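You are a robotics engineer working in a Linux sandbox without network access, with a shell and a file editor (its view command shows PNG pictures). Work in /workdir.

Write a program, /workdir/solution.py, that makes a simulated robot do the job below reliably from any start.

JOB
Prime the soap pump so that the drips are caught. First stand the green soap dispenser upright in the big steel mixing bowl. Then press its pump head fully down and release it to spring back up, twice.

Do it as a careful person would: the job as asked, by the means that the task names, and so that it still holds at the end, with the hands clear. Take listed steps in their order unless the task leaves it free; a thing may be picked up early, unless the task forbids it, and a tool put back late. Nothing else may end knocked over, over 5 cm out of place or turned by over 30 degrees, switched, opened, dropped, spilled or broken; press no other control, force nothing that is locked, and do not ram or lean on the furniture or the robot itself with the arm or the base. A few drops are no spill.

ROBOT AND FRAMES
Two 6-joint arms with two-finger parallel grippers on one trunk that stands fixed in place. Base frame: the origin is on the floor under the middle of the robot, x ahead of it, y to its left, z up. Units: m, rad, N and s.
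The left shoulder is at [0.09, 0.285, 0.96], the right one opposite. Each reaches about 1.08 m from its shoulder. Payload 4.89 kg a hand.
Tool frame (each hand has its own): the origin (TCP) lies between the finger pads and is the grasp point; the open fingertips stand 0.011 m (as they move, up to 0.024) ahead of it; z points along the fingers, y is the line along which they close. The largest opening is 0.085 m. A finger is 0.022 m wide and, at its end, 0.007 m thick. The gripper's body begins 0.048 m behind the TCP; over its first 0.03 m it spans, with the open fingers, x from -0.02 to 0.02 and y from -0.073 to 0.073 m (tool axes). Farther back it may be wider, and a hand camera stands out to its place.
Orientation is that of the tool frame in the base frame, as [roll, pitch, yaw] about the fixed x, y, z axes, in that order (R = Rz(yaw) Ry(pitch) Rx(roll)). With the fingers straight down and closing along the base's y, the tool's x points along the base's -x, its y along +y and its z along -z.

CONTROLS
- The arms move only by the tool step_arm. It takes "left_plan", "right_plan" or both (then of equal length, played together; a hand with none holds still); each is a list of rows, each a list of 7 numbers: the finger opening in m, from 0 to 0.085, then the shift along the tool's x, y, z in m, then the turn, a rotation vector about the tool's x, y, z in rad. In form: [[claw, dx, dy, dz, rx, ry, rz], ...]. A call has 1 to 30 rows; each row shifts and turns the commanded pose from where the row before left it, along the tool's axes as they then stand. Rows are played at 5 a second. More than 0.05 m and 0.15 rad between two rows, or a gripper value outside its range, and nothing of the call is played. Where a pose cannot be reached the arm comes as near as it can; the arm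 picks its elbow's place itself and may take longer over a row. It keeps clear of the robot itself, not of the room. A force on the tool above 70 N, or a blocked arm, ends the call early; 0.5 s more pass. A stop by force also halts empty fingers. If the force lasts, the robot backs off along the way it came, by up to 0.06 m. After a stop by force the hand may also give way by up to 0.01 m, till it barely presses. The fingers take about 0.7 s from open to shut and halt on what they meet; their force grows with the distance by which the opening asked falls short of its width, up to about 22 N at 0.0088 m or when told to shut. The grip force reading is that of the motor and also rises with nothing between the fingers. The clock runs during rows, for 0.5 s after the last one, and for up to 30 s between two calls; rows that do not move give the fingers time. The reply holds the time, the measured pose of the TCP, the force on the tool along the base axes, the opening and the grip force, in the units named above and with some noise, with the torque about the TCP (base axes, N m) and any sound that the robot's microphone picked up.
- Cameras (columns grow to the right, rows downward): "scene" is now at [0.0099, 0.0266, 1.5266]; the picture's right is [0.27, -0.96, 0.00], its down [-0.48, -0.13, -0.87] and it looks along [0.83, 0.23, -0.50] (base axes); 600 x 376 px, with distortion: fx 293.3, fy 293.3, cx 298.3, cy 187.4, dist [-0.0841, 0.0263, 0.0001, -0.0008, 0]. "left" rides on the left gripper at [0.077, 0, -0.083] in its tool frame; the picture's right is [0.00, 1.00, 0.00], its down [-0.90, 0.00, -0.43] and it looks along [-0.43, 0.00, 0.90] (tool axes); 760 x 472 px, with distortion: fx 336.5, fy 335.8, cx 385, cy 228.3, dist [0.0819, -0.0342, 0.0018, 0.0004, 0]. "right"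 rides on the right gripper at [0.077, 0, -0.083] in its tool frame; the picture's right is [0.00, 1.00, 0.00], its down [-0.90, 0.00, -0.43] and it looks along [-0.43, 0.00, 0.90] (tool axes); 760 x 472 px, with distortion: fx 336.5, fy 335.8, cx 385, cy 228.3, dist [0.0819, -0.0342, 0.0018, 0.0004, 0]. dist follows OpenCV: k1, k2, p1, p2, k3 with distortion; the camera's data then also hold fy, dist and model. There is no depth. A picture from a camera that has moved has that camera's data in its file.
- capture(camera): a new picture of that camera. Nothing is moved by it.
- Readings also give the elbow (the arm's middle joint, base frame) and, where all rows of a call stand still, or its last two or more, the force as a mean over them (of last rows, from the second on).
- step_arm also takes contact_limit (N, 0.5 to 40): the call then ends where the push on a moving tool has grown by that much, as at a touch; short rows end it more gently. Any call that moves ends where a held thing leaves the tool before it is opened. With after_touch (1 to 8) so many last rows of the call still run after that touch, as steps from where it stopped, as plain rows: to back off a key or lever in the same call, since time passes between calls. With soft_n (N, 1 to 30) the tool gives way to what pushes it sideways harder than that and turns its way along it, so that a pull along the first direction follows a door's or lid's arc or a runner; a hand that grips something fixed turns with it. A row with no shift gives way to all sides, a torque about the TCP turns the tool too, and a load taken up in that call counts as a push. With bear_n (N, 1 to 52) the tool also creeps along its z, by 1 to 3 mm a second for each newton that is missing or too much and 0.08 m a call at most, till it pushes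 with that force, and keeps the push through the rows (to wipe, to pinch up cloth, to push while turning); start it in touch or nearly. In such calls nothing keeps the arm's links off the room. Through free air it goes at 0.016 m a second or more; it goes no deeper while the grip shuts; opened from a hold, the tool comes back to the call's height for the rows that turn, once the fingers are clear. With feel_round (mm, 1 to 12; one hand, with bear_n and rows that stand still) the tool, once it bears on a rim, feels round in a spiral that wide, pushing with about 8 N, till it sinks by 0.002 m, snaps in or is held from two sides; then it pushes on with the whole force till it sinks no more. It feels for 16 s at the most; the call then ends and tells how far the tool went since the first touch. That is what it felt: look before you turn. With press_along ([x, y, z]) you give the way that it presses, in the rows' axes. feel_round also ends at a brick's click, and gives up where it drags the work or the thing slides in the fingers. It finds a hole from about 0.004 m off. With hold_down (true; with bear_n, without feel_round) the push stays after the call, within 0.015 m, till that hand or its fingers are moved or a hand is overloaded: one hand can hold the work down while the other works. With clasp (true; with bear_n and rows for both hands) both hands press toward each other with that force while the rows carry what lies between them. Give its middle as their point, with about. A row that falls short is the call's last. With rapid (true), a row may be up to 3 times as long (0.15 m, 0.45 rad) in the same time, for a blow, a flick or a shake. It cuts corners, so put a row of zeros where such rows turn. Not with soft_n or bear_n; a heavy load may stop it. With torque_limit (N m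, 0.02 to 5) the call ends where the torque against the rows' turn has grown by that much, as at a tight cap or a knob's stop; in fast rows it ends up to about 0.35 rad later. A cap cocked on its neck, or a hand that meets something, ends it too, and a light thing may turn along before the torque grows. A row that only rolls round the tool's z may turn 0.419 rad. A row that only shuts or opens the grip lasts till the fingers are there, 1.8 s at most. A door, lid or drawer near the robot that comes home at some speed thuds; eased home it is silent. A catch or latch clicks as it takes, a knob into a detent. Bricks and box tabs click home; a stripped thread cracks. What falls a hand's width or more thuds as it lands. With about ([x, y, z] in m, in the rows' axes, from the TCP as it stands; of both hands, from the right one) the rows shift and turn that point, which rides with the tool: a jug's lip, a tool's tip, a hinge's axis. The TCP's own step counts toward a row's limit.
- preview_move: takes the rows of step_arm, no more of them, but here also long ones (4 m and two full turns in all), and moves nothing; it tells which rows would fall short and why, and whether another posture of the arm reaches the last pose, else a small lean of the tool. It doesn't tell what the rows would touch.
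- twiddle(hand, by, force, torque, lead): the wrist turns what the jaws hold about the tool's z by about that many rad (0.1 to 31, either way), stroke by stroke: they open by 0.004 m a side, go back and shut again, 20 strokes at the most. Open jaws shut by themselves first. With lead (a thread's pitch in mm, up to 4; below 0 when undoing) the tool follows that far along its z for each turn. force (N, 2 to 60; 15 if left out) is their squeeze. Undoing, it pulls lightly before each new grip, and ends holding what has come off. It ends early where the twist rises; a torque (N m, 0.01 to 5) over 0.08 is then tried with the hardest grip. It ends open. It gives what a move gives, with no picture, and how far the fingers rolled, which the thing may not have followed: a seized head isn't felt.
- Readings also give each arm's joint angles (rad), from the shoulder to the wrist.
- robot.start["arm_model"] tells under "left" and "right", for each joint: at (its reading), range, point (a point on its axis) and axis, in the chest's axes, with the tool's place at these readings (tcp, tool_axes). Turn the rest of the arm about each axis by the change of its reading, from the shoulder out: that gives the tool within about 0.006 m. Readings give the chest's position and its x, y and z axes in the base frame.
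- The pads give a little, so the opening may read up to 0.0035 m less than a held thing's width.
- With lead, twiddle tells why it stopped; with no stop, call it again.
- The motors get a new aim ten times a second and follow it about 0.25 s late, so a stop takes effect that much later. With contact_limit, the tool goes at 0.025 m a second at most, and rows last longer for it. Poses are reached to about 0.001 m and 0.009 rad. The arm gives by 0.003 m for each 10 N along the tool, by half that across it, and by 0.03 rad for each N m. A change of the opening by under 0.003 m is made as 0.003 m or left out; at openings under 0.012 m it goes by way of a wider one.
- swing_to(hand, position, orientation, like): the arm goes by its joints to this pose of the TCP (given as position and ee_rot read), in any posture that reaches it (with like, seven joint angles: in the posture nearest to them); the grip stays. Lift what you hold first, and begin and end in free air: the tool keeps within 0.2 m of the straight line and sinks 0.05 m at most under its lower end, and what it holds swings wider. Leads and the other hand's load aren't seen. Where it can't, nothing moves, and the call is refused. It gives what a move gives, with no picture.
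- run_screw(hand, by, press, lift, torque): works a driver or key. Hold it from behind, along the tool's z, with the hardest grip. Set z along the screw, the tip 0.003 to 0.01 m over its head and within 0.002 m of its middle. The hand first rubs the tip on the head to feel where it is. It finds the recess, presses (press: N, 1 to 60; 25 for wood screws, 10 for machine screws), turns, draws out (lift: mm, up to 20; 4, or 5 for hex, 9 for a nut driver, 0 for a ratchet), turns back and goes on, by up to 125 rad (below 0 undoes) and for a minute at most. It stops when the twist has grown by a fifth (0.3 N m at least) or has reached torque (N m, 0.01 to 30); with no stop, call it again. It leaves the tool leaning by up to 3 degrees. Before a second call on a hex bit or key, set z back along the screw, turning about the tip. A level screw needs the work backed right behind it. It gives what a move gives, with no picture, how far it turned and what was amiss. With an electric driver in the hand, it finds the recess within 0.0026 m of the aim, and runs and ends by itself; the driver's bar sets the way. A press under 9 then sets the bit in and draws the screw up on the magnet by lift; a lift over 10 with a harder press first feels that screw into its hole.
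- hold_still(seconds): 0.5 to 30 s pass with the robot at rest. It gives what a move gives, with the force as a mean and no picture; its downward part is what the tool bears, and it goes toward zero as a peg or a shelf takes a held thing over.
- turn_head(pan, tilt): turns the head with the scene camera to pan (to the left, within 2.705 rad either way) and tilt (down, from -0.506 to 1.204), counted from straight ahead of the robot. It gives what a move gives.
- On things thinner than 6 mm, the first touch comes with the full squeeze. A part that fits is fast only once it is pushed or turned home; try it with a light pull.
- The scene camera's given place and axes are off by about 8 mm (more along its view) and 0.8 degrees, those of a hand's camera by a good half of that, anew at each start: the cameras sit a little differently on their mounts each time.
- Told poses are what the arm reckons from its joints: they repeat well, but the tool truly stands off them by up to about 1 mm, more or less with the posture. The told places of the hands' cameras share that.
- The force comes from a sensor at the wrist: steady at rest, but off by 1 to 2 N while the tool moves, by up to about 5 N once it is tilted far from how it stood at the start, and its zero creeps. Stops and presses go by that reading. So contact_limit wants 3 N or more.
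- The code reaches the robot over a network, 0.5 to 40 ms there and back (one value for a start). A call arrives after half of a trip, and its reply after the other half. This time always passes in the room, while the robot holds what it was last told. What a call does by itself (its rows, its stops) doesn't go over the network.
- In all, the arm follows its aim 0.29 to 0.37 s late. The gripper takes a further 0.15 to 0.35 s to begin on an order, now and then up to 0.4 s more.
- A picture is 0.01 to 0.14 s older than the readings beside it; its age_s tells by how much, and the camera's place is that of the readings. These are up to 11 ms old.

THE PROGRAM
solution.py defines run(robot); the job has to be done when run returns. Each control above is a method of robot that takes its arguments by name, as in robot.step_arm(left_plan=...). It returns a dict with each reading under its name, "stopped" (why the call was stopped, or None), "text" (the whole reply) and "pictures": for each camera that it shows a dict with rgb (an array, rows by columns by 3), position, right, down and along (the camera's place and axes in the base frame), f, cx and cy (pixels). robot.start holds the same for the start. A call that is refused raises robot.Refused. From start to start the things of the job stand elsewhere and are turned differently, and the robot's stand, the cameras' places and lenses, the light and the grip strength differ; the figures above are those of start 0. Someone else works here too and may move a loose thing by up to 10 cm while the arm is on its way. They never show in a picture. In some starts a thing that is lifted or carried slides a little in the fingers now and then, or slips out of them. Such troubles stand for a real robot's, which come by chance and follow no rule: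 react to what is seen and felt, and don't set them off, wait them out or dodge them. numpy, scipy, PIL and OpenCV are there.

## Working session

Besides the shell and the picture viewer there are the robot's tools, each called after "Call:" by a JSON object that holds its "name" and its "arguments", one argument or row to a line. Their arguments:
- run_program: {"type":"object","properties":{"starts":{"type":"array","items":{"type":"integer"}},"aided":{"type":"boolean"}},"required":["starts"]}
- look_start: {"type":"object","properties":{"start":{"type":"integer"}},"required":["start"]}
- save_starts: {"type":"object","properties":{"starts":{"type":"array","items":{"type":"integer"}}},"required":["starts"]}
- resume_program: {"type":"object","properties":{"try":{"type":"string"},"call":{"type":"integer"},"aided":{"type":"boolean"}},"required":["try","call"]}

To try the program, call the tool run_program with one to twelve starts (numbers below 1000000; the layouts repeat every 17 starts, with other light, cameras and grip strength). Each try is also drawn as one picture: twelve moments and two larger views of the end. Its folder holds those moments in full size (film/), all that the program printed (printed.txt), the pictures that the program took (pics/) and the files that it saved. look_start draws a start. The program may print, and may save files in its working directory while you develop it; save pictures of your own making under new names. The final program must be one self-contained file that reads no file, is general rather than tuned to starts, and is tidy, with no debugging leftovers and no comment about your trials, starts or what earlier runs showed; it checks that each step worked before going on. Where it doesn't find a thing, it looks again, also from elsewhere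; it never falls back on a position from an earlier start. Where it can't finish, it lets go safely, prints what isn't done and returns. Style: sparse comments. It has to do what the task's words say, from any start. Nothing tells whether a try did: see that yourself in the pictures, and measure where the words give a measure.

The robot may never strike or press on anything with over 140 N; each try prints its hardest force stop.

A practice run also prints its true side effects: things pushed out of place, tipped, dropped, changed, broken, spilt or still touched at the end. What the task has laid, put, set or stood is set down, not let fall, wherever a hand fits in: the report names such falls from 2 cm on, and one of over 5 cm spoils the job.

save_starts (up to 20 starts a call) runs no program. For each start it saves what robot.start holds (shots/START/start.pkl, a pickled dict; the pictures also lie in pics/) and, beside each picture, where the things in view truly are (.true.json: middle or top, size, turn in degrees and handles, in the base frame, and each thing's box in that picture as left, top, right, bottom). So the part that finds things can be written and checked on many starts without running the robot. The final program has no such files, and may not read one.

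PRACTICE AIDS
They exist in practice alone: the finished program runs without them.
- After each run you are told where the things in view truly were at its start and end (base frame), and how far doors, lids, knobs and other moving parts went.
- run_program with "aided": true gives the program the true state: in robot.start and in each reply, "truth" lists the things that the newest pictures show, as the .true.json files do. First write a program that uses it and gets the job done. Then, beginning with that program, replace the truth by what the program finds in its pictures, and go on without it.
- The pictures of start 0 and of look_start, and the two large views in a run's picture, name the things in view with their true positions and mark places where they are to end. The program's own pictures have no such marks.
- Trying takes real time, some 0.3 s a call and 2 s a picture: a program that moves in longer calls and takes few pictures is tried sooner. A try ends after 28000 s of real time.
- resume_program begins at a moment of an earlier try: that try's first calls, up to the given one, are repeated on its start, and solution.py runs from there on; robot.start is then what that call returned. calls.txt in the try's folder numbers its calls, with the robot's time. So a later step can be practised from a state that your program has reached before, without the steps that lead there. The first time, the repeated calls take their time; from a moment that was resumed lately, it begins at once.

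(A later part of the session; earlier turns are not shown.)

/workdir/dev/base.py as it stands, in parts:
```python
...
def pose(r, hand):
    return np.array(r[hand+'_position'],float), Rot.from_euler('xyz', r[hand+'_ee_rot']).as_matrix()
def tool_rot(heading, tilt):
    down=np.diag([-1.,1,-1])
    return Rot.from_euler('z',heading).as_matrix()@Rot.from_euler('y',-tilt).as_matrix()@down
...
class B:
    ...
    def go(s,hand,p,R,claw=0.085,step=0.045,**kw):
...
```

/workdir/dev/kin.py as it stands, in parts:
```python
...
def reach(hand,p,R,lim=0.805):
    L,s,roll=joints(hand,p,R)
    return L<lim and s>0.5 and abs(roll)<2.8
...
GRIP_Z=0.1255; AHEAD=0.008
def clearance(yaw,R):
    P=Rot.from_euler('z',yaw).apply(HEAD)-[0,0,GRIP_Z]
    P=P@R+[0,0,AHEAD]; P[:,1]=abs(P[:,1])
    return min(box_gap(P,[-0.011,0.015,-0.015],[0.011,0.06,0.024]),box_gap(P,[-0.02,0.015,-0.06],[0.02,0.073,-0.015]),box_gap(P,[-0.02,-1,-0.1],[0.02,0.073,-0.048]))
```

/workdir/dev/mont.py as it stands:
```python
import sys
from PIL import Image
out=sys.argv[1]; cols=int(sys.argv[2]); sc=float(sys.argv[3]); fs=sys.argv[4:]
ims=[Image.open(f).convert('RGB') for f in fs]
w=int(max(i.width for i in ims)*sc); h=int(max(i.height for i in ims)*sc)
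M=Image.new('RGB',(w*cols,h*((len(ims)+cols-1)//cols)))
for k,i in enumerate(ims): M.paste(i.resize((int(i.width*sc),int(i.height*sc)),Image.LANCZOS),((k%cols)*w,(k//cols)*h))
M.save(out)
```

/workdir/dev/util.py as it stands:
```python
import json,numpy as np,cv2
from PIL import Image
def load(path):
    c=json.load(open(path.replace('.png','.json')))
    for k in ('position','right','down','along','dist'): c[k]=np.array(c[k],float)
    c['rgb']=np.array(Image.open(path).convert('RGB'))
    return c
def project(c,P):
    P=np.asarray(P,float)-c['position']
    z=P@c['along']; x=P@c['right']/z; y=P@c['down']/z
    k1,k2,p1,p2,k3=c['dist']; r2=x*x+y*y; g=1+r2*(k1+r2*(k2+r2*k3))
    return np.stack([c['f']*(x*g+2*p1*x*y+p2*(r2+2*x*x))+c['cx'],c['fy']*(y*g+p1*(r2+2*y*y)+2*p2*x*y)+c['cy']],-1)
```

View /workdir/m.png

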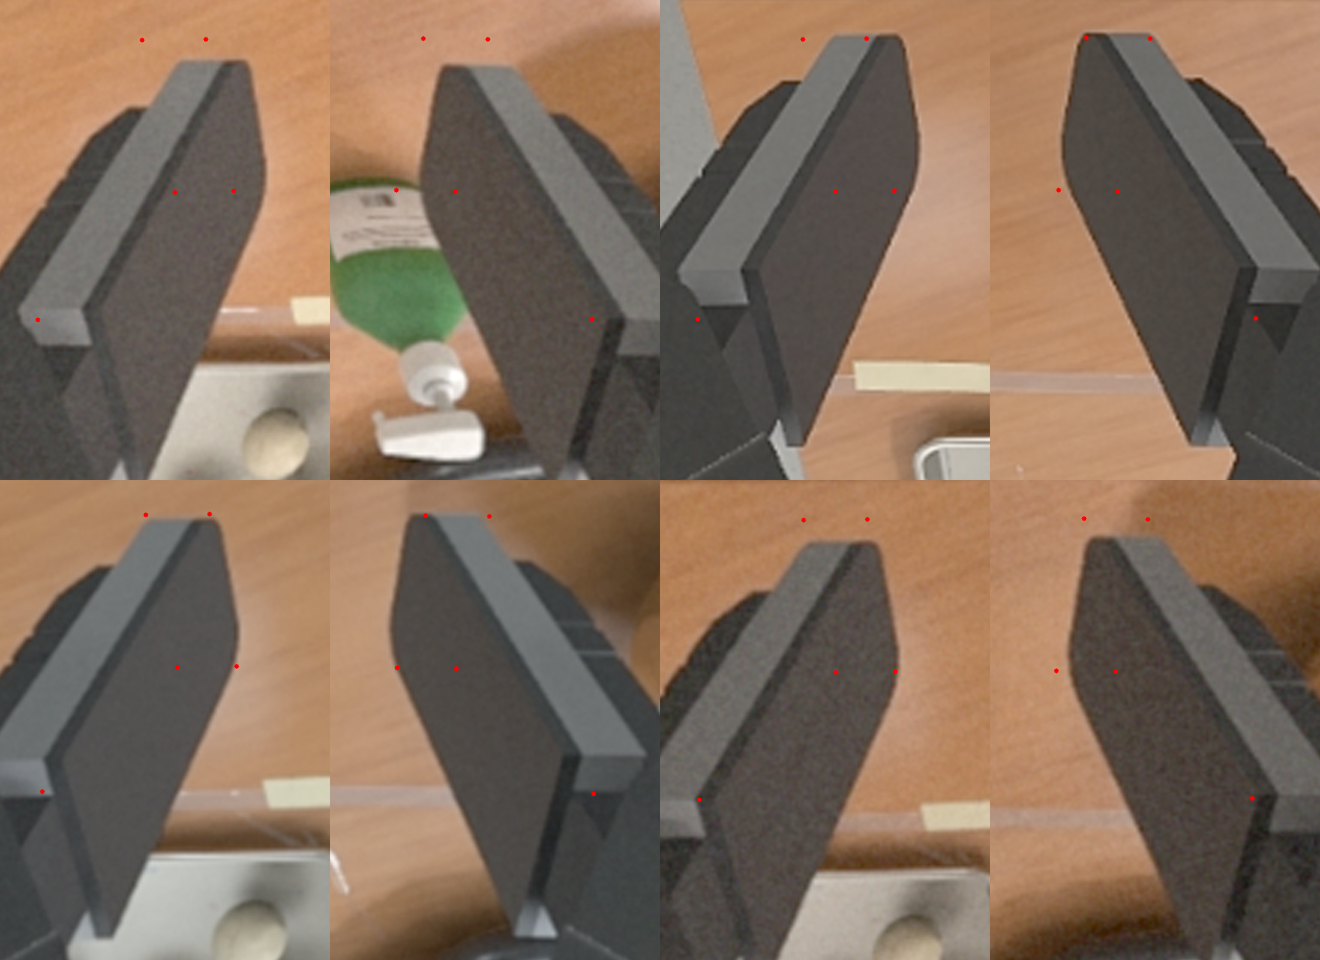

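```bash
cd /workdir; cat dev/base.py dev/kin.py > solution.py; cat >> solution.py <<'E'
import json
UP=np.array([0,0,1.]); MEM={}
def print(*a):
    open('log.txt','a').write(' '.join(str(x) for x in a)+'\n')
def cap(b,cam,tag):
    r=b.robot.capture(camera=cam)
    T={t['name']:t for t in r['truth']}; MEM.update(T)
    keep={k:v for k,v in MEM.items() if 'soap' in k or 'mixing' in k}
    rec=dict(cam=cam,tag=tag,truth=keep,fresh='soap dispenser' in T,read={k:v for k,v in b.r.items() if k.endswith(('position','ee_rot','opening'))})
    open('caps.jsonl','a').write(json.dumps(rec)+'\n')
    return dict(MEM)
def tcp(foot,R): return foot+UP*GRIP_Z-AHEAD*R[:,2]
def radial(hand,p): return np.arctan2(p[1]-(0.42 if hand=='left' else -0.42),p[0]-0.06)
def wrap(a): return (a+np.pi)%(2*np.pi)-np.pi
def plan(hand,foot,yaw,dest,lift):
    best=None
    for t in np.radians([0,10,20,30,40]):
        hs=[h for h in np.radians(np.arange(-150,151,10)) if all(reach(hand,tcp(dest,tool_rot(h,t))+UP*z,tool_rot(h,t)) for z in (0,lift))]
        if not hs: continue
        h2=min(hs,key=lambda h:abs(wrap(h-radial(hand,dest))))
        for h in yaw+np.radians([0,10,-10,20,-20,30,-30,180,170,190]):
            R=tool_rot(h,t)
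            if not all(reach(hand,tcp(foot,R)+UP*z,R) for z in (0,0.05)): continue
            c=clearance(yaw,R)
            sc=-c*1000+abs(t-0.35)+0.3*abs(wrap(h-radial(hand,foot)))
            if c>0.0005 and (best is None or sc<best[0]): best=(sc,t,wrap(h),h2)
    return best
def turn_go(b,hand,p,h0,h1,t,claw):
    p0,_=pose(b.r,hand); n=int(np.ceil(abs(h1-h0)/2.0)) or 1
    for i in range(1,n+1): b.go(hand,p0+(p-p0)*i/n,tool_rot(h0+(h1-h0)*i/n,t),claw,step=0.03)
def other(h): return 'left' if h=='right' else 'right'
def home(b,h):
    s=1 if h=='left' else -1
    b.go(h,[0.52,0.42*s,1.2],tool_rot(-0.5*s,0.5))
def survey(b,tag):
    for c in ('scene','left','right'): T=cap(b,c,tag)
    return T
def transfer(b,hand,dest,lift,off=0):
    T=dict(MEM); d=T['soap dispenser']; foot=np.array([*d['centre'][:2],0.75]); yaw=np.radians(d['yaw']+180)
    _,t,h,h2=plan(hand,foot,yaw,dest,lift)
    R=tool_rot(h,t)
    b.go(hand,tcp(foot,R)-0.10*R[:,2],R)
    T=cap(b,hand,'pre'); d=T['soap dispenser']; foot=np.array([*d['centre'][:2],0.75]); yaw=np.radians(d['yaw']+180)
    _,t,h,h2=plan(hand,foot,yaw,dest,lift)
    R=tool_rot(h,t)
    b.go(hand,tcp(foot,R)-0.07*R[:,2],R)
    b.go(hand,tcp(foot,R),R,step=0.02); cap(b,hand,'at')
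    b.go(hand,tcp(foot,R),R,0.0)
    b.go(hand,tcp(foot,R)+UP*0.03,R,0.0,step=0.015); cap(b,hand,'held')
    R2=tool_rot(h2,t)
    ok=lambda: b.r[hand+'_opening']>0.028
    if ok() and lift>0.1: b.go(hand,tcp(foot,R)+UP*lift,R,0.0,step=0.03)
    if ok(): turn_go(b,hand,tcp(dest+off,R2)+UP*lift,h,h2,t,0.0); cap(b,hand,'over'); cap(b,other(hand),'over_other')
    if ok() and not np.any(off):
        b.go(hand,tcp(dest,R2)+UP*0.02,R2,0.0,step=0.02); cap(b,hand,'low')
        if ok(): b.go(hand,tcp(dest,R2)-UP*0.01,R2,0.0,step=0.004,contact_limit=4)
    good=ok() and not np.any(off)
    p,R2=pose(b.r,hand)
    b.go(hand,p,R2,0.085)
    b.go(hand,p-0.1*R2[:,2],R2,0.085); cap(b,hand,'away')
    return good
def around(b):
    home(b,'left'); home(b,'right'); T=survey(b,'survey2')
    c=np.array(T['soap dispenser']['centre']); hand='left' if c[1]>0 else 'right'
    print(T['soap dispenser'],T['soap dispenser pump'])
    for dh,t,dist in ((0,0.5,0.16),(0.9,0.3,0.16),(-0.9,0.1,0.14)):
        R=tool_rot(radial(hand,c)+dh,t); p=c+UP*0.04-dist*R[:,2]
        if reach(hand,p,R): b.go(hand,p,R); cap(b,hand,'around')
def run(robot):
    b=B(robot)
    home(b,'left'); home(b,'right')
    robot.turn_head(pan=0,tilt=0.7)
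    T=survey(b,'survey'); d=T['soap dispenser']; foot=np.array([*d['centre'][:2],0.75]); yaw=np.radians(d['yaw']+180)
    bowl=np.array(T['mixing bowl']['top'])
    rng=np.random.default_rng(int(abs(robot.start['right_position'][0])*1e4+robot.start['pictures']['scene']['rgb'].sum()))
    off=np.zeros(3)
    if rng.random()<0.7:
        a=rng.uniform(-2.8,-1.0); off=rng.uniform(0.04,0.125)*np.array([np.cos(a),np.sin(a),0])
    print('off',off)
    ps={h:plan(h,foot,yaw,bowl,0.13) for h in ('left','right')}
    good=True
    if ps['left']: hand='left'
    elif ps['right']: hand='right'
    else:
        good=transfer(b,'right',np.array([0.83,min(-0.02,bowl[1]-0.25),0.75]),0.03); hand='left'
        home(b,'right')
    if good: transfer(b,hand,bowl,0.13,off)
    around(b)
E
cp solution.py dev/collect.py
```

```text
(no output)
```

Call:
{"name": "run_program", "arguments": {
  "starts": [0,7,9,14,15,19,20,22,25,28],
  "aided": true
}}

```text
start 0: the program ran to its end; ended at 26 s after 25 calls; force stops 0; side effects: none; picture: runs/008_start0/film.png
truly, at the start (base frame, m): soap dispenser middle [0.933, 0.02, 0.818], turned 95.0 degrees; mixing bowl top [0.954, 0.262, 0.754], turned 98.0 degrees; soap dispenser pump middle [0.934, 0.01, 0.908], slid to -0.0 (shut 0.0, open 0.013)
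truly, at the end (base frame, m): soap dispenser middle [0.931, 0.02, 0.818], turned 97.0 degrees; mixing bowl top [0.954, 0.262, 0.754], turned 98.0 degrees; soap dispenser pump middle [0.932, 0.01, 0.908], slid to -0.0 (shut 0.0, open 0.013); steel mixing bowl middle [0.954, 0.262, 0.802], turned 98.0 degrees
truly, parts that move: soap dispenser pump slides from 0 (shut) to 13 (open) mm: -0 at the start, -0 to -0 on the way, -0 at the end

start 7: the program ran to its end; ended at 33 s after 29 calls; force stops 0; side effects: none; picture: runs/008_start7/film.png
truly, at the start (base frame, m): soap dispenser middle [0.831, -0.059, 0.818], turned -74.0 degrees; mixing bowl top [0.813, 0.208, 0.754], turned 77.0 degrees; soap dispenser pump middle [0.828, -0.05, 0.908], slid to -0.0 (shut 0.0, open 0.013)
truly, at the end (base frame, m): soap dispenser middle [0.834, -0.07, 0.818], turned -74.0 degrees; mixing bowl top [0.813, 0.208, 0.754], turned 77.0 degrees; soap dispenser pump middle [0.831, -0.06, 0.908], slid to -0.0 (shut 0.0, open 0.013); steel mixing bowl middle [0.813, 0.208, 0.802], turned 77.0 degrees
truly, parts that move: soap dispenser pump slides from 0 (shut) to 13 (open) mm: -0 at the start, -0 to -0 on the way, -0 at the end

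start 9: the program crashed; ended at 5 s after 6 calls; force stops 0; side effects: none; picture: runs/008_start9/film.png
truly, at the start (base frame, m): soap dispenser middle [0.952, -0.156, 0.818], turned 81.0 degrees; soap dispenser pump middle [0.95, -0.166, 0.908], slid to -0.0 (shut 0.0, open 0.013)
truly, at the end (base frame, m): soap dispenser middle [0.952, -0.156, 0.818], turned 81.0 degrees; soap dispenser pump middle [0.95, -0.166, 0.908], slid to -0.0 (shut 0.0, open 0.013)
truly, parts that move: soap dispenser pump slides from 0 (shut) to 13 (open) mm: -0 at the start, -0 to -0 on the way, -0 at the end
Traceback (most recent call last):
  File "solution.py", line 125, in run
    bowl=np.array(T['mixing bowl']['top'])
                  ~^^^^^^^^^^^^^^^
KeyError: 'mixing bowl'

start 14: the program crashed; ended at 5 s after 6 calls; force stops 0; side effects: none; picture: runs/008_start14/film.png
truly, at the start (base frame, m): soap dispenser middle [0.792, -0.086, 0.818], turned 93.0 degrees; soap dispenser pump middle [0.793, -0.096, 0.908], slid to -0.0 (shut 0.0, open 0.013)
truly, at the end (base frame, m): soap dispenser middle [0.792, -0.086, 0.818], turned 93.0 degrees; soap dispenser pump middle [0.793, -0.096, 0.908], slid to -0.0 (shut 0.0, open 0.013)
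truly, parts that move: soap dispenser pump slides from 0 (shut) to 13 (open) mm: -0 at the start, -0 to -0 on the way, -0 at the end
Traceback (most recent call last):
  File "solution.py", line 125, in run
    bowl=np.array(T['mixing bowl']['top'])
                  ~^^^^^^^^^^^^^^^
KeyError: 'mixing bowl'

start 15: the program ran to its end; ended at 38 s after 35 calls; force stops 0; side effects: none; picture: runs/008_start15/film.png
truly, at the start (base frame, m): soap dispenser middle [0.879, 0.055, 0.818], turned 167.0 degrees; mixing bowl top [0.842, 0.363, 0.754], turned 26.0 degrees; soap dispenser pump middle [0.889, 0.053, 0.908], slid to -0.0 (shut 0.0, open 0.013); steel mixing bowl middle [0.842, 0.363, 0.802], turned 26.0 degrees
truly, at the end (base frame, m): soap dispenser middle [0.841, 0.363, 0.822], turned 180.0 degrees; soap dispenser pump middle [0.851, 0.363, 0.912], slid to -0.0 (shut 0.0, open 0.013); steel mixing bowl middle [0.842, 0.363, 0.802], turned 26.0 degrees; plastic bowl middle [1.165, 0.346, 0.78], turned -90.0 degrees; three-coloured dough ball middle [1.196, 0.273, 0.777], turned -90.0 degrees
truly, parts that move: soap dispenser pump slides from 0 (shut) to 13 (open) mm: -0 at the start, -0 to -0 on the way, -0 at the end

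start 19: the program ran to its end; ended at 56 s after 53 calls; force stops 0; side effects: none; picture: runs/008_start19/film.png
truly, at the start (base frame, m): soap dispenser middle [0.947, -0.163, 0.818], turned -131.0 degrees; mixing bowl top [0.854, 0.288, 0.754], turned -50.0 degrees; soap dispenser pump middle [0.953, -0.156, 0.908], slid to -0.0 (shut 0.0, open 0.013)
truly, at the end (base frame, m): soap dispenser middle [0.854, 0.288, 0.822], turned 171.0 degrees; soap dispenser pump middle [0.864, 0.286, 0.912], slid to -0.0 (shut 0.0, open 0.013); steel mixing bowl middle [0.854, 0.288, 0.802], turned -50.0 degrees; plastic bowl middle [1.165, 0.296, 0.78], turned -90.0 degrees; three-coloured dough ball middle [1.196, 0.223, 0.777], turned -90.0 degrees; plain dough ball middle [1.229, 0.347, 0.776], turned -90.0 degrees; marbled dough ball middle [1.221, 0.412, 0.778], turned -90.0 degrees
truly, parts that move: soap dispenser pump slides from 0 (shut) to 13 (open) mm: -0 at the start, -0 to -0 on the way, -0 at the end

start 20: the program ran to its end; ended at 48 s after 46 calls; force stops 0; side effects: none; picture: runs/008_start20/film.png
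truly, at the start (base frame, m): soap dispenser middle [0.935, -0.263, 0.818], turned -158.0 degrees; mixing bowl top [0.849, 0.26, 0.754], turned -44.0 degrees; soap dispenser pump middle [0.944, -0.259, 0.908], slid to -0.0 (shut 0.0, open 0.013); steel mixing bowl middle [0.849, 0.26, 0.802], turned -44.0 degrees
truly, at the end (base frame, m): soap dispenser middle [0.829, -0.028, 0.818], turned -150.0 degrees; mixing bowl top [0.849, 0.26, 0.754], turned -44.0 degrees; soap dispenser pump middle [0.837, -0.023, 0.908], slid to -0.0 (shut 0.0, open 0.013); steel mixing bowl middle [0.849, 0.26, 0.802], turned -44.0 degrees
truly, parts that move: soap dispenser pump slides from 0 (shut) to 13 (open) mm: -0 at the start, -0 to 0.1 on the way, -0 at the end

start 22: the program ran to its end; ended at 39 s after 35 calls; force stops 0; side effects: none; picture: runs/008_start22/film.png
truly, at the start (base frame, m): soap dispenser middle [0.9, -0.282, 0.818], turned 0.0 degrees; mixing bowl top [0.787, 0.188, 0.754], turned 10.0 degrees; soap dispenser pump middle [0.89, -0.282, 0.908], slid to -0.0 (shut 0.0, open 0.013); steel mixing bowl middle [0.787, 0.188, 0.802], turned 10.0 degrees
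truly, at the end (base frame, m): soap dispenser middle [0.787, 0.187, 0.822], turned 44.0 degrees; soap dispenser pump middle [0.78, 0.18, 0.912], slid to -0.0 (shut 0.0, open 0.013); steel mixing bowl middle [0.787, 0.188, 0.802], turned 10.0 degrees; plastic bowl middle [1.115, 0.296, 0.78], turned -90.0 degrees; three-coloured dough ball middle [1.146, 0.223, 0.777], turned -90.0 degrees
truly, parts that move: soap dispenser pump slides from 0 (shut) to 13 (open) mm: -0 at the start, -0 to -0 on the way, -0 at the end

start 25: the program crashed; ended at 6 s after 6 calls; force stops 0; side effects: none; picture: runs/008_start25/film.png
truly, at the start (base frame, m): soap dispenser middle [0.892, -0.326, 0.818], turned 149.0 degrees; soap dispenser pump middle [0.9, -0.331, 0.908], slid to -0.0 (shut 0.0, open 0.013)
truly, at the end (base frame, m): soap dispenser middle [0.892, -0.326, 0.818], turned 149.0 degrees; soap dispenser pump middle [0.9, -0.331, 0.908], slid to -0.0 (shut 0.0, open 0.013)
truly, parts that move: soap dispenser pump slides from 0 (shut) to 13 (open) mm: -0 at the start, -0 to -0 on the way, -0 at the end
Traceback (most recent call last):
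  File "solution.py", line 125, in run
    bowl=np.array(T['mixing bowl']['top'])
                  ~^^^^^^^^^^^^^^^
KeyError: 'mixing bowl'

start 28: the program ran to its end; ended at 41 s after 35 calls; force stops 0; side effects: none; picture: runs/008_start28/film.png
truly, at the start (base frame, m): soap dispenser middle [0.837, -0.257, 0.818], turned -163.0 degrees; mixing bowl top [0.854, 0.235, 0.754], turned -50.0 degrees; soap dispenser pump middle [0.846, -0.254, 0.908], slid to -0.0 (shut 0.0, open 0.013)
truly, at the end (base frame, m): soap dispenser middle [0.854, 0.236, 0.822], turned -140.0 degrees; soap dispenser pump middle [0.861, 0.242, 0.912], slid to -0.0 (shut 0.0, open 0.013); steel mixing bowl middle [0.854, 0.235, 0.802], turned -50.0 degrees; plastic bowl middle [1.165, 0.296, 0.78], turned -90.0 degrees; three-coloured dough ball middle [1.196, 0.223, 0.777], turned -90.0 degrees
truly, parts that move: soap dispenser pump slides from 0 (shut) to 13 (open) mm: -0 at the start, -0 to -0 on the way, -0 at the end
```

```bash
cd /workdir; grep -H "^off" runs/008_*/log.txt; for s in 0 7 20; do grep -n "0\.02[0-9]* \|left the\| 0.0 $" runs/008_start$s/log.txt | cut -c1-140| head -2; done; python3 dev/mont.py m.png 3 0.7 $(ls runs/008_start9/pics/*.png | tail -3) $(ls runs/008_start25/pics/*.png | tail -3)
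```

```text
runs/008_start0/log.txt:off [0. 0. 0.]
runs/008_start15/log.txt:off [0. 0. 0.]
runs/008_start19/log.txt:off [0. 0. 0.]
runs/008_start20/log.txt:off [0. 0. 0.]
runs/008_start22/log.txt:off [0. 0. 0.]
runs/008_start28/log.txt:off [0. 0. 0.]
runs/008_start7/log.txt:off [-0.05808084 -0.05471595  0.        ]
6:go left [0.933 0.025 0.882] err [0.0001 0.0002 0.0007] [-0.006  0.001  0.001] None F [-0.9, -1.2, 0.9] 0.0851 []
7:go left [0.933 0.025 0.882] err [ 0.0001  0.0004 -0.0001] [ 0.003 -0.     0.002] None F [-2.2, 0.0, 0.8] 0.0308 []
4:go left [ 0.821 -0.023  0.977] err [ 0.0002 -0.0001  0.0007] [0.001 0.004 0.006] None F [-0.2, 0.8, 0.3] 0.0851 []
9:go left [ 0.83  -0.056  1.013] err [-0.      0.0002  0.0003] [ 0.002 -0.001 -0.002] stopped in row 4 (left hand): the held thing left the 
9:go right [ 0.828 -0.021  0.913] err [-0.0009  0.0003  0.0006] [0.003 0.002 0.003] None F [-0.8, -0.3, -2.5] 0.0307 []
10:go right [ 0.828 -0.021  0.903] err [ 0.0005 -0.0005  0.0001] [0.001 0.001 0.003] None F [-1.0, 0.5, -1.8] 0.0307 []
```

View /workdir/m.png

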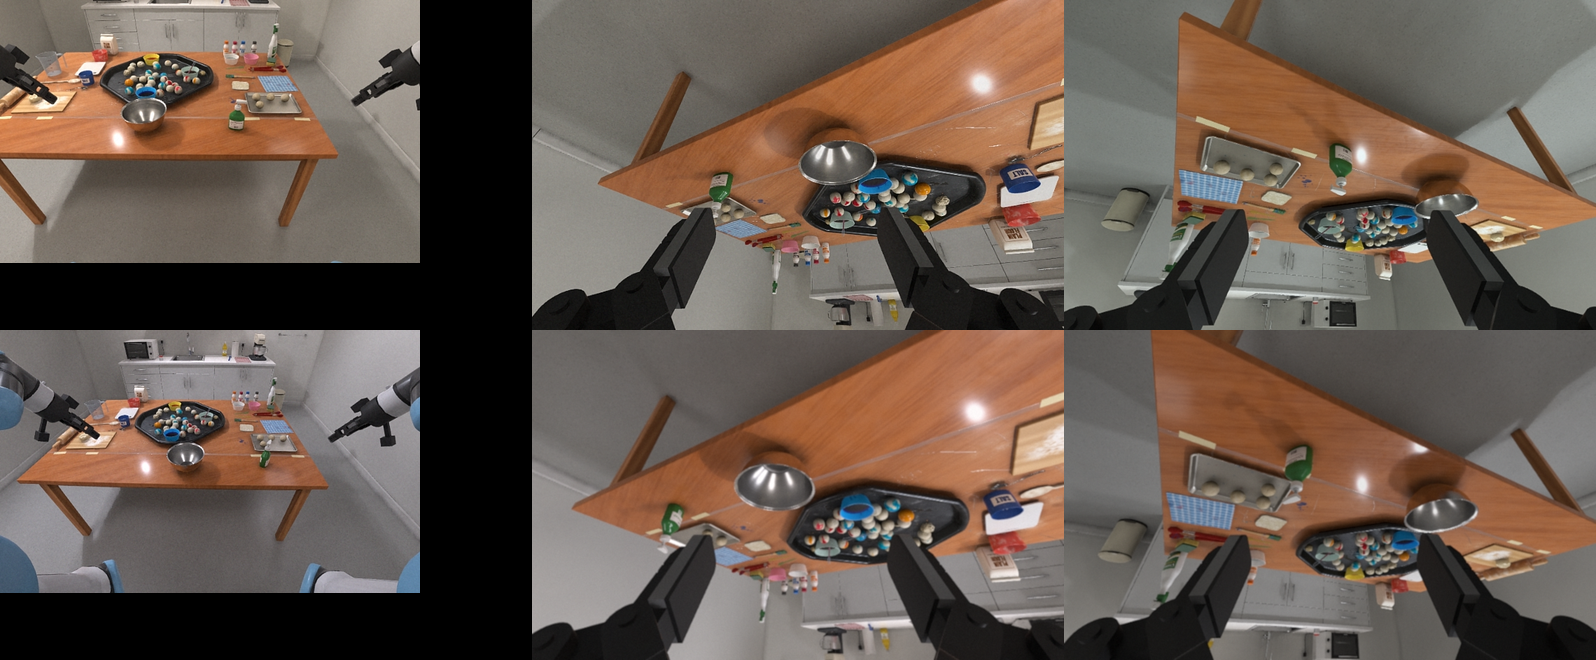

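```bash
cd /workdir; python3 - <<'E'
s=open('dev/collect.py').read()
s=s.replace("if rng.random()<0.7:","if True:").replace("rng.uniform(0.04,0.125)","rng.uniform(0.035,0.115)")
s=s.replace("    b=B(robot)\n","    b=B(robot); MEM.update({t['name']:t for t in robot.start['truth']})\n")
open('solution.py','w').write(s); open('dev/collect.py','w').write(s)
E
```

```text
(no output)
```

Call:
{"name": "run_program", "arguments": {
  "starts": [1,4,5,8,13,15,16,12],
  "aided": true
}}

```text
start 1: the program ran to its end; ended at 34 s after 32 calls; force stops 0; side effects: soap was dropped, not set down; soap dispenser was let fall 13 cm into its place; picture: runs/009_start1/film.png
truly, at the start (base frame, m): soap dispenser middle [0.78, -0.118, 0.818], turned 178.0 degrees; mixing bowl top [0.845, 0.3, 0.754], turned 93.0 degrees; soap dispenser pump middle [0.79, -0.118, 0.908], slid to -0.0 (shut 0.0, open 0.013); steel mixing bowl middle [0.845, 0.3, 0.802], turned 93.0 degrees
truly, at the end (base frame, m): soap dispenser middle [0.858, 0.309, 0.822], turned -117.0 degrees; soap dispenser pump middle [0.863, 0.318, 0.912], slid to -0.0 (shut 0.0, open 0.013); steel mixing bowl middle [0.847, 0.301, 0.802], turned 89.0 degrees; plastic bowl middle [1.165, 0.296, 0.78], turned -90.0 degrees; three-coloured dough ball middle [1.196, 0.223, 0.777], turned -90.0 degrees; plain dough ball middle [1.228, 0.347, 0.776], turned -90.0 degrees; marbled dough ball middle [1.22, 0.412, 0.778], turned -90.0 degrees
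truly, parts that move: soap dispenser pump slides from 0 (shut) to 13 (open) mm: -0 at the start, -0 to -0 on the way, -0 at the end

start 4: the program ran to its end; ended at 34 s after 32 calls; force stops 0; side effects: mixing bowl tipped; soap tipped; mixing bowl was pushed out of place; soap was dropped, not set down; soap dispenser was let fall 14 cm into its place; picture: runs/009_start4/film.png
truly, at the start (base frame, m): soap dispenser middle [0.807, -0.103, 0.818], turned 24.0 degrees; mixing bowl top [0.879, 0.364, 0.754], turned -90.0 degrees; soap dispenser pump middle [0.798, -0.107, 0.908], slid to -0.0 (shut 0.0, open 0.013)
truly, at the end (base frame, m): soap dispenser middle [0.85, 0.266, 0.788], turned -19.0 degrees; mixing bowl top [0.881, 0.355, 0.787], turned -89.0 degrees; soap dispenser pump middle [0.813, 0.185, 0.801], slid to -0.0 (shut 0.0, open 0.013); steel mixing bowl middle [0.872, 0.321, 0.82], turned -89.0 degrees; plastic bowl middle [1.115, 0.296, 0.78], turned -90.0 degrees; three-coloured dough ball middle [1.146, 0.223, 0.777], turned -90.0 degrees; plain dough ball middle [1.179, 0.347, 0.776], turned -90.0 degrees; marbled dough ball middle [1.171, 0.412, 0.778], turned -90.0 degrees; plain dough ball middle [1.207, 0.168, 0.775], turned -90.0 degrees; pink-stained dough ball middle [1.189, 0.115, 0.777], turned -90.0 degrees; cracked dough ball middle [1.224, 0.306, 0.775], turned -90.0 degrees; plain dough ball middle [1.227, 0.361, 0.775], turned -90.0 degrees; blue-crossed dough ball middle [1.239, 0.22, 0.776], turned -90.0 degrees
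truly, parts that move: soap dispenser pump slides from 0 (shut) to 13 (open) mm: -0 at the start, -0 to -0 on the way, -0 at the end

start 5: the program ran to its end; ended at 35 s after 32 calls; force stops 0; side effects: soap tipped; soap was dropped, not set down; soap dispenser was let fall 14 cm into its place; picture: runs/009_start5/film.png
truly, at the start (base frame, m): soap dispenser middle [0.9, -0.282, 0.818], turned 0.0 degrees; mixing bowl top [0.787, 0.188, 0.754], turned 10.0 degrees; soap dispenser pump middle [0.89, -0.282, 0.908], slid to -0.0 (shut 0.0, open 0.013); steel mixing bowl middle [0.787, 0.188, 0.802], turned 10.0 degrees
truly, at the end (base frame, m): soap dispenser middle [0.816, 0.184, 0.811], turned 98.0 degrees; soap dispenser pump middle [0.89, 0.186, 0.864], slid to -0.0 (shut 0.0, open 0.013); steel mixing bowl middle [0.78, 0.189, 0.802], turned 20.0 degrees; plastic bowl middle [1.115, 0.296, 0.78], turned -90.0 degrees; three-coloured dough ball middle [1.146, 0.223, 0.777], turned -90.0 degrees; pink-stained dough ball middle [1.189, 0.115, 0.777], turned -90.0 degrees
truly, parts that move: soap dispenser pump slides from 0 (shut) to 13 (open) mm: -0 at the start, -0 to -0 on the way, -0 at the end

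start 8: the program ran to its end; ended at 33 s after 32 calls; force stops 0; side effects: none; picture: runs/009_start8/film.png
truly, at the start (base frame, m): soap dispenser middle [0.892, -0.326, 0.818], turned 149.0 degrees; mixing bowl top [0.859, 0.155, 0.754], turned 90.0 degrees; soap dispenser pump middle [0.9, -0.331, 0.908], slid to -0.0 (shut 0.0, open 0.013)
truly, at the end (base frame, m): soap dispenser middle [0.876, -0.225, 0.818], turned 158.0 degrees; soap dispenser pump middle [0.885, -0.229, 0.908], slid to -0.0 (shut 0.0, open 0.013); damp dough ball middle [1.085, -0.36, 0.774], turned 120.0 degrees; damp dough ball middle [1.165, -0.355, 0.776], turned -90.0 degrees; baking tray middle [1.125, -0.44, 0.759], turned -90.0 degrees; steel mixing bowl middle [0.859, 0.155, 0.802], turned 90.0 degrees; damp dough ball middle [1.17, -0.44, 0.775], turned -20.0 degrees
truly, parts that move: soap dispenser pump slides from 0 (shut) to 13 (open) mm: -0 at the start, -0 to -0 on the way, -0 at the end

start 13: the program ran to its end; ended at 37 s after 32 calls; force stops 0; side effects: soap was dropped, not set down; soap dispenser was let fall 12 cm into its place; picture: runs/009_start13/film.png
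truly, at the start (base frame, m): soap dispenser middle [0.941, -0.116, 0.818], turned 11.0 degrees; mixing bowl top [0.817, 0.206, 0.754], turned 2.0 degrees; soap dispenser pump middle [0.931, -0.118, 0.908], slid to -0.0 (shut 0.0, open 0.013)
truly, at the end (base frame, m): soap dispenser middle [0.804, 0.203, 0.822], turned 32.0 degrees; soap dispenser pump middle [0.796, 0.198, 0.912], slid to -0.0 (shut 0.0, open 0.013); steel mixing bowl middle [0.817, 0.206, 0.802], turned 2.0 degrees; plastic bowl middle [1.165, 0.246, 0.78], turned -90.0 degrees
truly, parts that move: soap dispenser pump slides from 0 (shut) to 13 (open) mm: -0 at the start, -0 to -0 on the way, -0 at the end

start 15: the program ran to its end; ended at 27 s after 26 calls; force stops 0; side effects: none; picture: runs/009_start15/film.png
truly, at the start (base frame, m): soap dispenser middle [0.879, 0.055, 0.818], turned 167.0 degrees; mixing bowl top [0.842, 0.363, 0.754], turned 26.0 degrees; soap dispenser pump middle [0.889, 0.053, 0.908], slid to -0.0 (shut 0.0, open 0.013); steel mixing bowl middle [0.842, 0.363, 0.802], turned 26.0 degrees
truly, at the end (base frame, m): soap dispenser middle [0.878, 0.053, 0.818], turned 166.0 degrees; soap dispenser pump middle [0.888, 0.051, 0.908], slid to -0.0 (shut 0.0, open 0.013); steel mixing bowl middle [0.842, 0.363, 0.802], turned 26.0 degrees
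truly, parts that move: soap dispenser pump slides from 0 (shut) to 13 (open) mm: -0 at the start, -0 to -0 on the way, -0 at the end

start 16: the program ran to its end; ended at 33 s after 32 calls; force stops 0; side effects: mixing bowl tipped; soap tipped; mixing bowl was pushed out of place; soap was dropped, not set down; soap dispenser was let fall 14 cm into its place; picture: runs/009_start16/film.png
truly, at the start (base frame, m): soap dispenser middle [0.754, -0.197, 0.818], turned -97.0 degrees; mixing bowl top [0.761, 0.255, 0.754], turned 10.0 degrees; soap dispenser pump middle [0.755, -0.187, 0.908], slid to -0.0 (shut 0.0, open 0.013); steel mixing bowl middle [0.761, 0.255, 0.802], turned 10.0 degrees
truly, at the end (base frame, m): soap dispenser middle [0.8, 0.15, 0.788], turned -175.0 degrees; mixing bowl top [0.781, 0.248, 0.787], turned -2.0 degrees; soap dispenser pump middle [0.815, 0.062, 0.803], slid to -0.0 (shut 0.0, open 0.013); steel mixing bowl middle [0.788, 0.213, 0.82], turned -2.0 degrees; plastic bowl middle [1.115, 0.296, 0.78], turned -90.0 degrees; three-coloured dough ball middle [1.146, 0.223, 0.777], turned -90.0 degrees; pink-stained dough ball middle [1.189, 0.115, 0.777], turned -90.0 degrees
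truly, parts that move: soap dispenser pump slides from 0 (shut) to 13 (open) mm: -0 at the start, -0 to -0 on the way, -0 at the end

start 12: the program ran to its end; ended at 30 s after 30 calls; force stops 0; side effects: mixing bowl tipped; soap tipped; mixing bowl was pushed out of place; soap was dropped, not set down; soap dispenser was let fall 16 cm into its place; picture: runs/009_start12/film.png
truly, at the start (base frame, m): soap dispenser middle [0.985, -0.262, 0.818], turned -160.0 degrees; mixing bowl top [0.881, 0.041, 0.754], turned 177.0 degrees; soap dispenser pump middle [0.994, -0.259, 0.908], slid to -0.0 (shut 0.0, open 0.013)
truly, at the end (base frame, m): soap dispenser middle [0.905, -0.052, 0.788], turned -153.0 degrees; mixing bowl top [0.872, 0.04, 0.787], turned -178.0 degrees; soap dispenser pump middle [0.955, -0.126, 0.801], slid to -0.0 (shut 0.0, open 0.013); steel mixing bowl middle [0.881, 0.006, 0.82], turned -178.0 degrees; damp dough ball middle [1.135, -0.36, 0.774], turned 120.0 degrees
truly, parts that move: soap dispenser pump slides from 0 (shut) to 13 (open) mm: -0 at the start, -0 to -0 on the way, -0 at the end
```

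```bash
cd /workdir; grep -H "^off" runs/009_*/log.txt; for s in 8 15; do grep "go " runs/009_start$s/log.txt | sed -n '6,10p' | sed 's/err.*\] \(None\|stopped\)/\1/' | cut -c1-170; done; python3 dev/mont.py m.png 3 0.7 $(for s in 4 5 12; do ls runs/009_start$s/pics/*.png | tail -6 | sed -n '1p;4p;5p'; done)
```

```text
runs/009_start1/log.txt:off [ 0.0186459  -0.04503649  0.        ]
runs/009_start12/log.txt:off [ 0.01267546 -0.08437666  0.        ]
runs/009_start13/log.txt:off [-0.03058641 -0.0302958   0.        ]
runs/009_start15/log.txt:off [ 0.01401862 -0.03602028  0.        ]
runs/009_start16/log.txt:off [-0.06863957 -0.03522438  0.        ]
runs/009_start4/log.txt:off [-0.06127914 -0.02836     0.        ]
runs/009_start5/log.txt:off [-0.03972874 -0.03596589  0.        ]
runs/009_start8/log.txt:off [-0.04179916 -0.07489299  0.        ]
go right [ 0.889 -0.324  0.882] None F [1.2, -0.2, 0.2] 0.0308 []
go right [ 0.889 -0.324  0.912] None F [1.1, -0.5, -2.9] 0.0308 []
go right [ 0.889 -0.324  1.012] None F [1.2, -0.4, -2.9] 0.0308 []
go right [0.814 0.078 1.016] stopped in row 6 (right hand): the held thing left the tool; the commanded pose is now the measured one F [0.5, -1.2, 0.1] 0.0 []
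go right [ 0.859 -0.164  1.015] None F [0.8, -1.2, 0.3] 0.0851 []
go left [0.876 0.056 0.883] None F [-0.3, -0.2, 0.1] 0.0308 []
go left [0.876 0.056 0.913] None F [-0.1, -1.0, 0.3] 0.022 []
go left [0.876 0.056 0.913] None F [0.2, -0.3, 0.2] 0.0852 []
go left [0.843 0.064 1.007] None F [0.5, 0.4, 0.1] 0.0852 []
go left [0.52 0.42 1.2 ] None F [0.8, -1.0, -0.1] 0.0852 []
```

View /workdir/m.png

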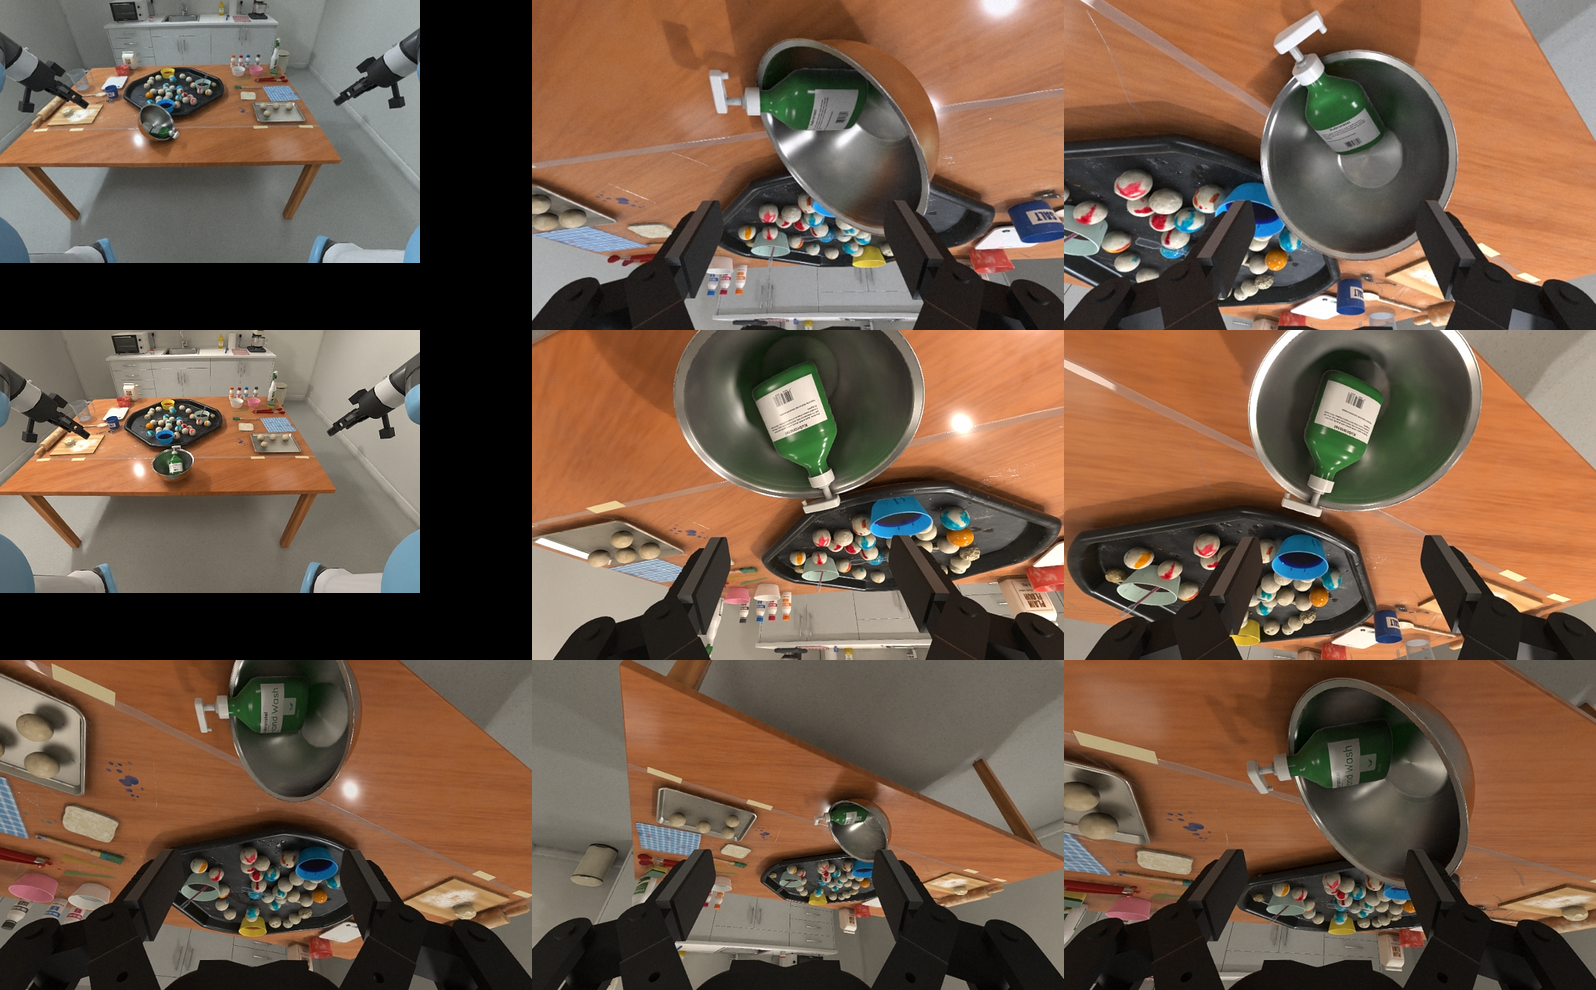

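```bash
cd /workdir; for f in runs/007_start*/log.txt; do echo -n "$(echo $f | cut -d/ -f2) "; grep -E "^   (lifted|high|over|low) " $f | awk '{printf "%s:%s/%s ", $1,$4,$6}' | tr -d ']'; echo; done; python3 - <<'E'
import json,glob,numpy as np
for f in sorted(glob.glob('runs/00[89]_start*/caps.jsonl')):
    o=[]
    for l in open(f):
        r=json.loads(l)
        if r['tag'] in('held','over','low') and r['fresh']:
            h=r['cam']; d=r['truth']['soap dispenser']
            o.append('%s:%d/%d/%d'%(r['tag'],1000*(r['read'][h+'_position'][2]-d['centre'][2]),d['tilt'],1000*r['read'][h+'_opening']))
    print(f.split('/')[1],*o)
E
```

```text
007_start0 lifted:0.819/0 high:0.918/1 over:0.922/1 low:0.819/0 
007_start1 lifted:0.848/1 high:0.948/0 over:0.951/0 low:0.846/0 
007_start10 lifted:0.819/1 high:0.905/1 over:0.922/1 low:0.819/1 
007_start11 lifted:0.847/1 high:0.818/0 over:0.818/0 low:0.818/0 
007_start13 lifted:0.848/0 high:0.949/1 over:0.952/0 low:0.848/1 
007_start2 lifted:0.848/0 over:0.849/1 low:0.845/0 lifted:0.848/1 high:0.949/0 over:0.775/90 low:0.774/90 
007_start4 lifted:0.848/0 high:0.949/0 over:0.951/1 low:0.847/0 
007_start5 lifted:0.848/1 high:0.945/1 over:0.945/1 low:0.841/2 
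007_start6 lifted:0.847/0 over:0.822/15 low:0.822/15 lifted:0.848/0 high:0.948/0 over:0.951/1 low:0.845/1 
007_start7 lifted:0.819/1 high:0.918/1 over:0.923/1 low:0.819/1 
007_start8 lifted:0.848/0 high:0.949/0 over:0.953/0 low:0.848/0 
007_start9 
008_start0 held:62/0/30
008_start14
008_start15 held:64/0/30 over:64/0/30 low:64/0/30
008_start19 held:64/0/30 over:65/0/30 low:64/0/30 held:64/0/30 over:64/0/30 low:64/0/30
008_start20 held:64/1/30 over:64/0/30 low:65/0/30 held:94/2/22
008_start22 held:65/1/30 over:67/0/30 low:67/1/30
008_start25
008_start28 held:63/1/30 over:62/0/30 low:63/0/30
008_start7 held:64/0/30
008_start9
009_start1 held:65/0/30 over:64/0/30
009_start12 held:63/1/30 over:63/0/30
009_start13 held:64/1/30 over:64/0/30
009_start15 held:94/1/22
009_start16 held:64/0/30 over:63/0/30
009_start4 held:64/0/30 over:64/1/30
009_start5 held:64/0/30 over:64/0/30
009_start8 held:63/1/30 over:195/1/0
```

```bash
cd /workdir; cat >> dev/util.py <<'E'
import glob,os
def dataset(pat='runs/00[89]_start*'):
    out=[]
    for d in sorted(glob.glob(pat)):
        if not os.path.exists(d+'/caps.jsonl'): continue
        fs=[f for f in sorted(glob.glob(d+'/pics/*.png')) if '/000_' not in f]
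        rs=[json.loads(l) for l in open(d+'/caps.jsonl')]
        assert len(fs)==len(rs),(d,len(fs),len(rs))
        for f,r in zip(fs,rs):
            assert r['cam'] in f
            r['file']=f; r['run']=d; out.append(r)
    return out
E
cat > dev/col.py <<'E'
import sys; sys.path.insert(0,'dev')
from util import *
D=dataset()
def pick(run,tag,k=0): return [r for r in D if r['run'].endswith(run) and r['tag']==tag][k]
def ramp(v,a,b): return np.clip((v-a)/(b-a),0,1)
rows=[]
for r in (pick('009_start5','around',0),pick('009_start12','around',1),pick('008_start22','away'),pick('008_start19','over',1),pick('009_start13','survey',0)):
    c=load(r['file']); im=c['rgb']
    L=np.log(cv2.GaussianBlur(im.astype(np.float32),(0,0),0.8)+12)
    R,G,B=L[...,0],L[...,1],L[...,2]
    g=G-np.maximum(R,B); sat=L.max(2)-L.min(2)
    green=ramp(g,0.0,0.6); white=ramp(sat,0.55,0.25)*ramp(L.mean(2),np.log(50),np.log(150)); orange=ramp(R-G,0.15,0.45)
    v=np.dstack([orange*0.6,green,np.zeros_like(g)])+white[...,None]*np.array([0.3,0.3,1])
    t=np.hstack([im,(np.clip(v,0,1)*255).astype(np.uint8)])
    rows.append(cv2.resize(t,(900,280),interpolation=cv2.INTER_AREA))
rows.append(rows[0]*0)
Image.fromarray(np.hstack([np.vstack(rows[:3]),np.vstack(rows[3:])])).save('m.png')
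E
python3 dev/col.py
```

```text
(no output)
```

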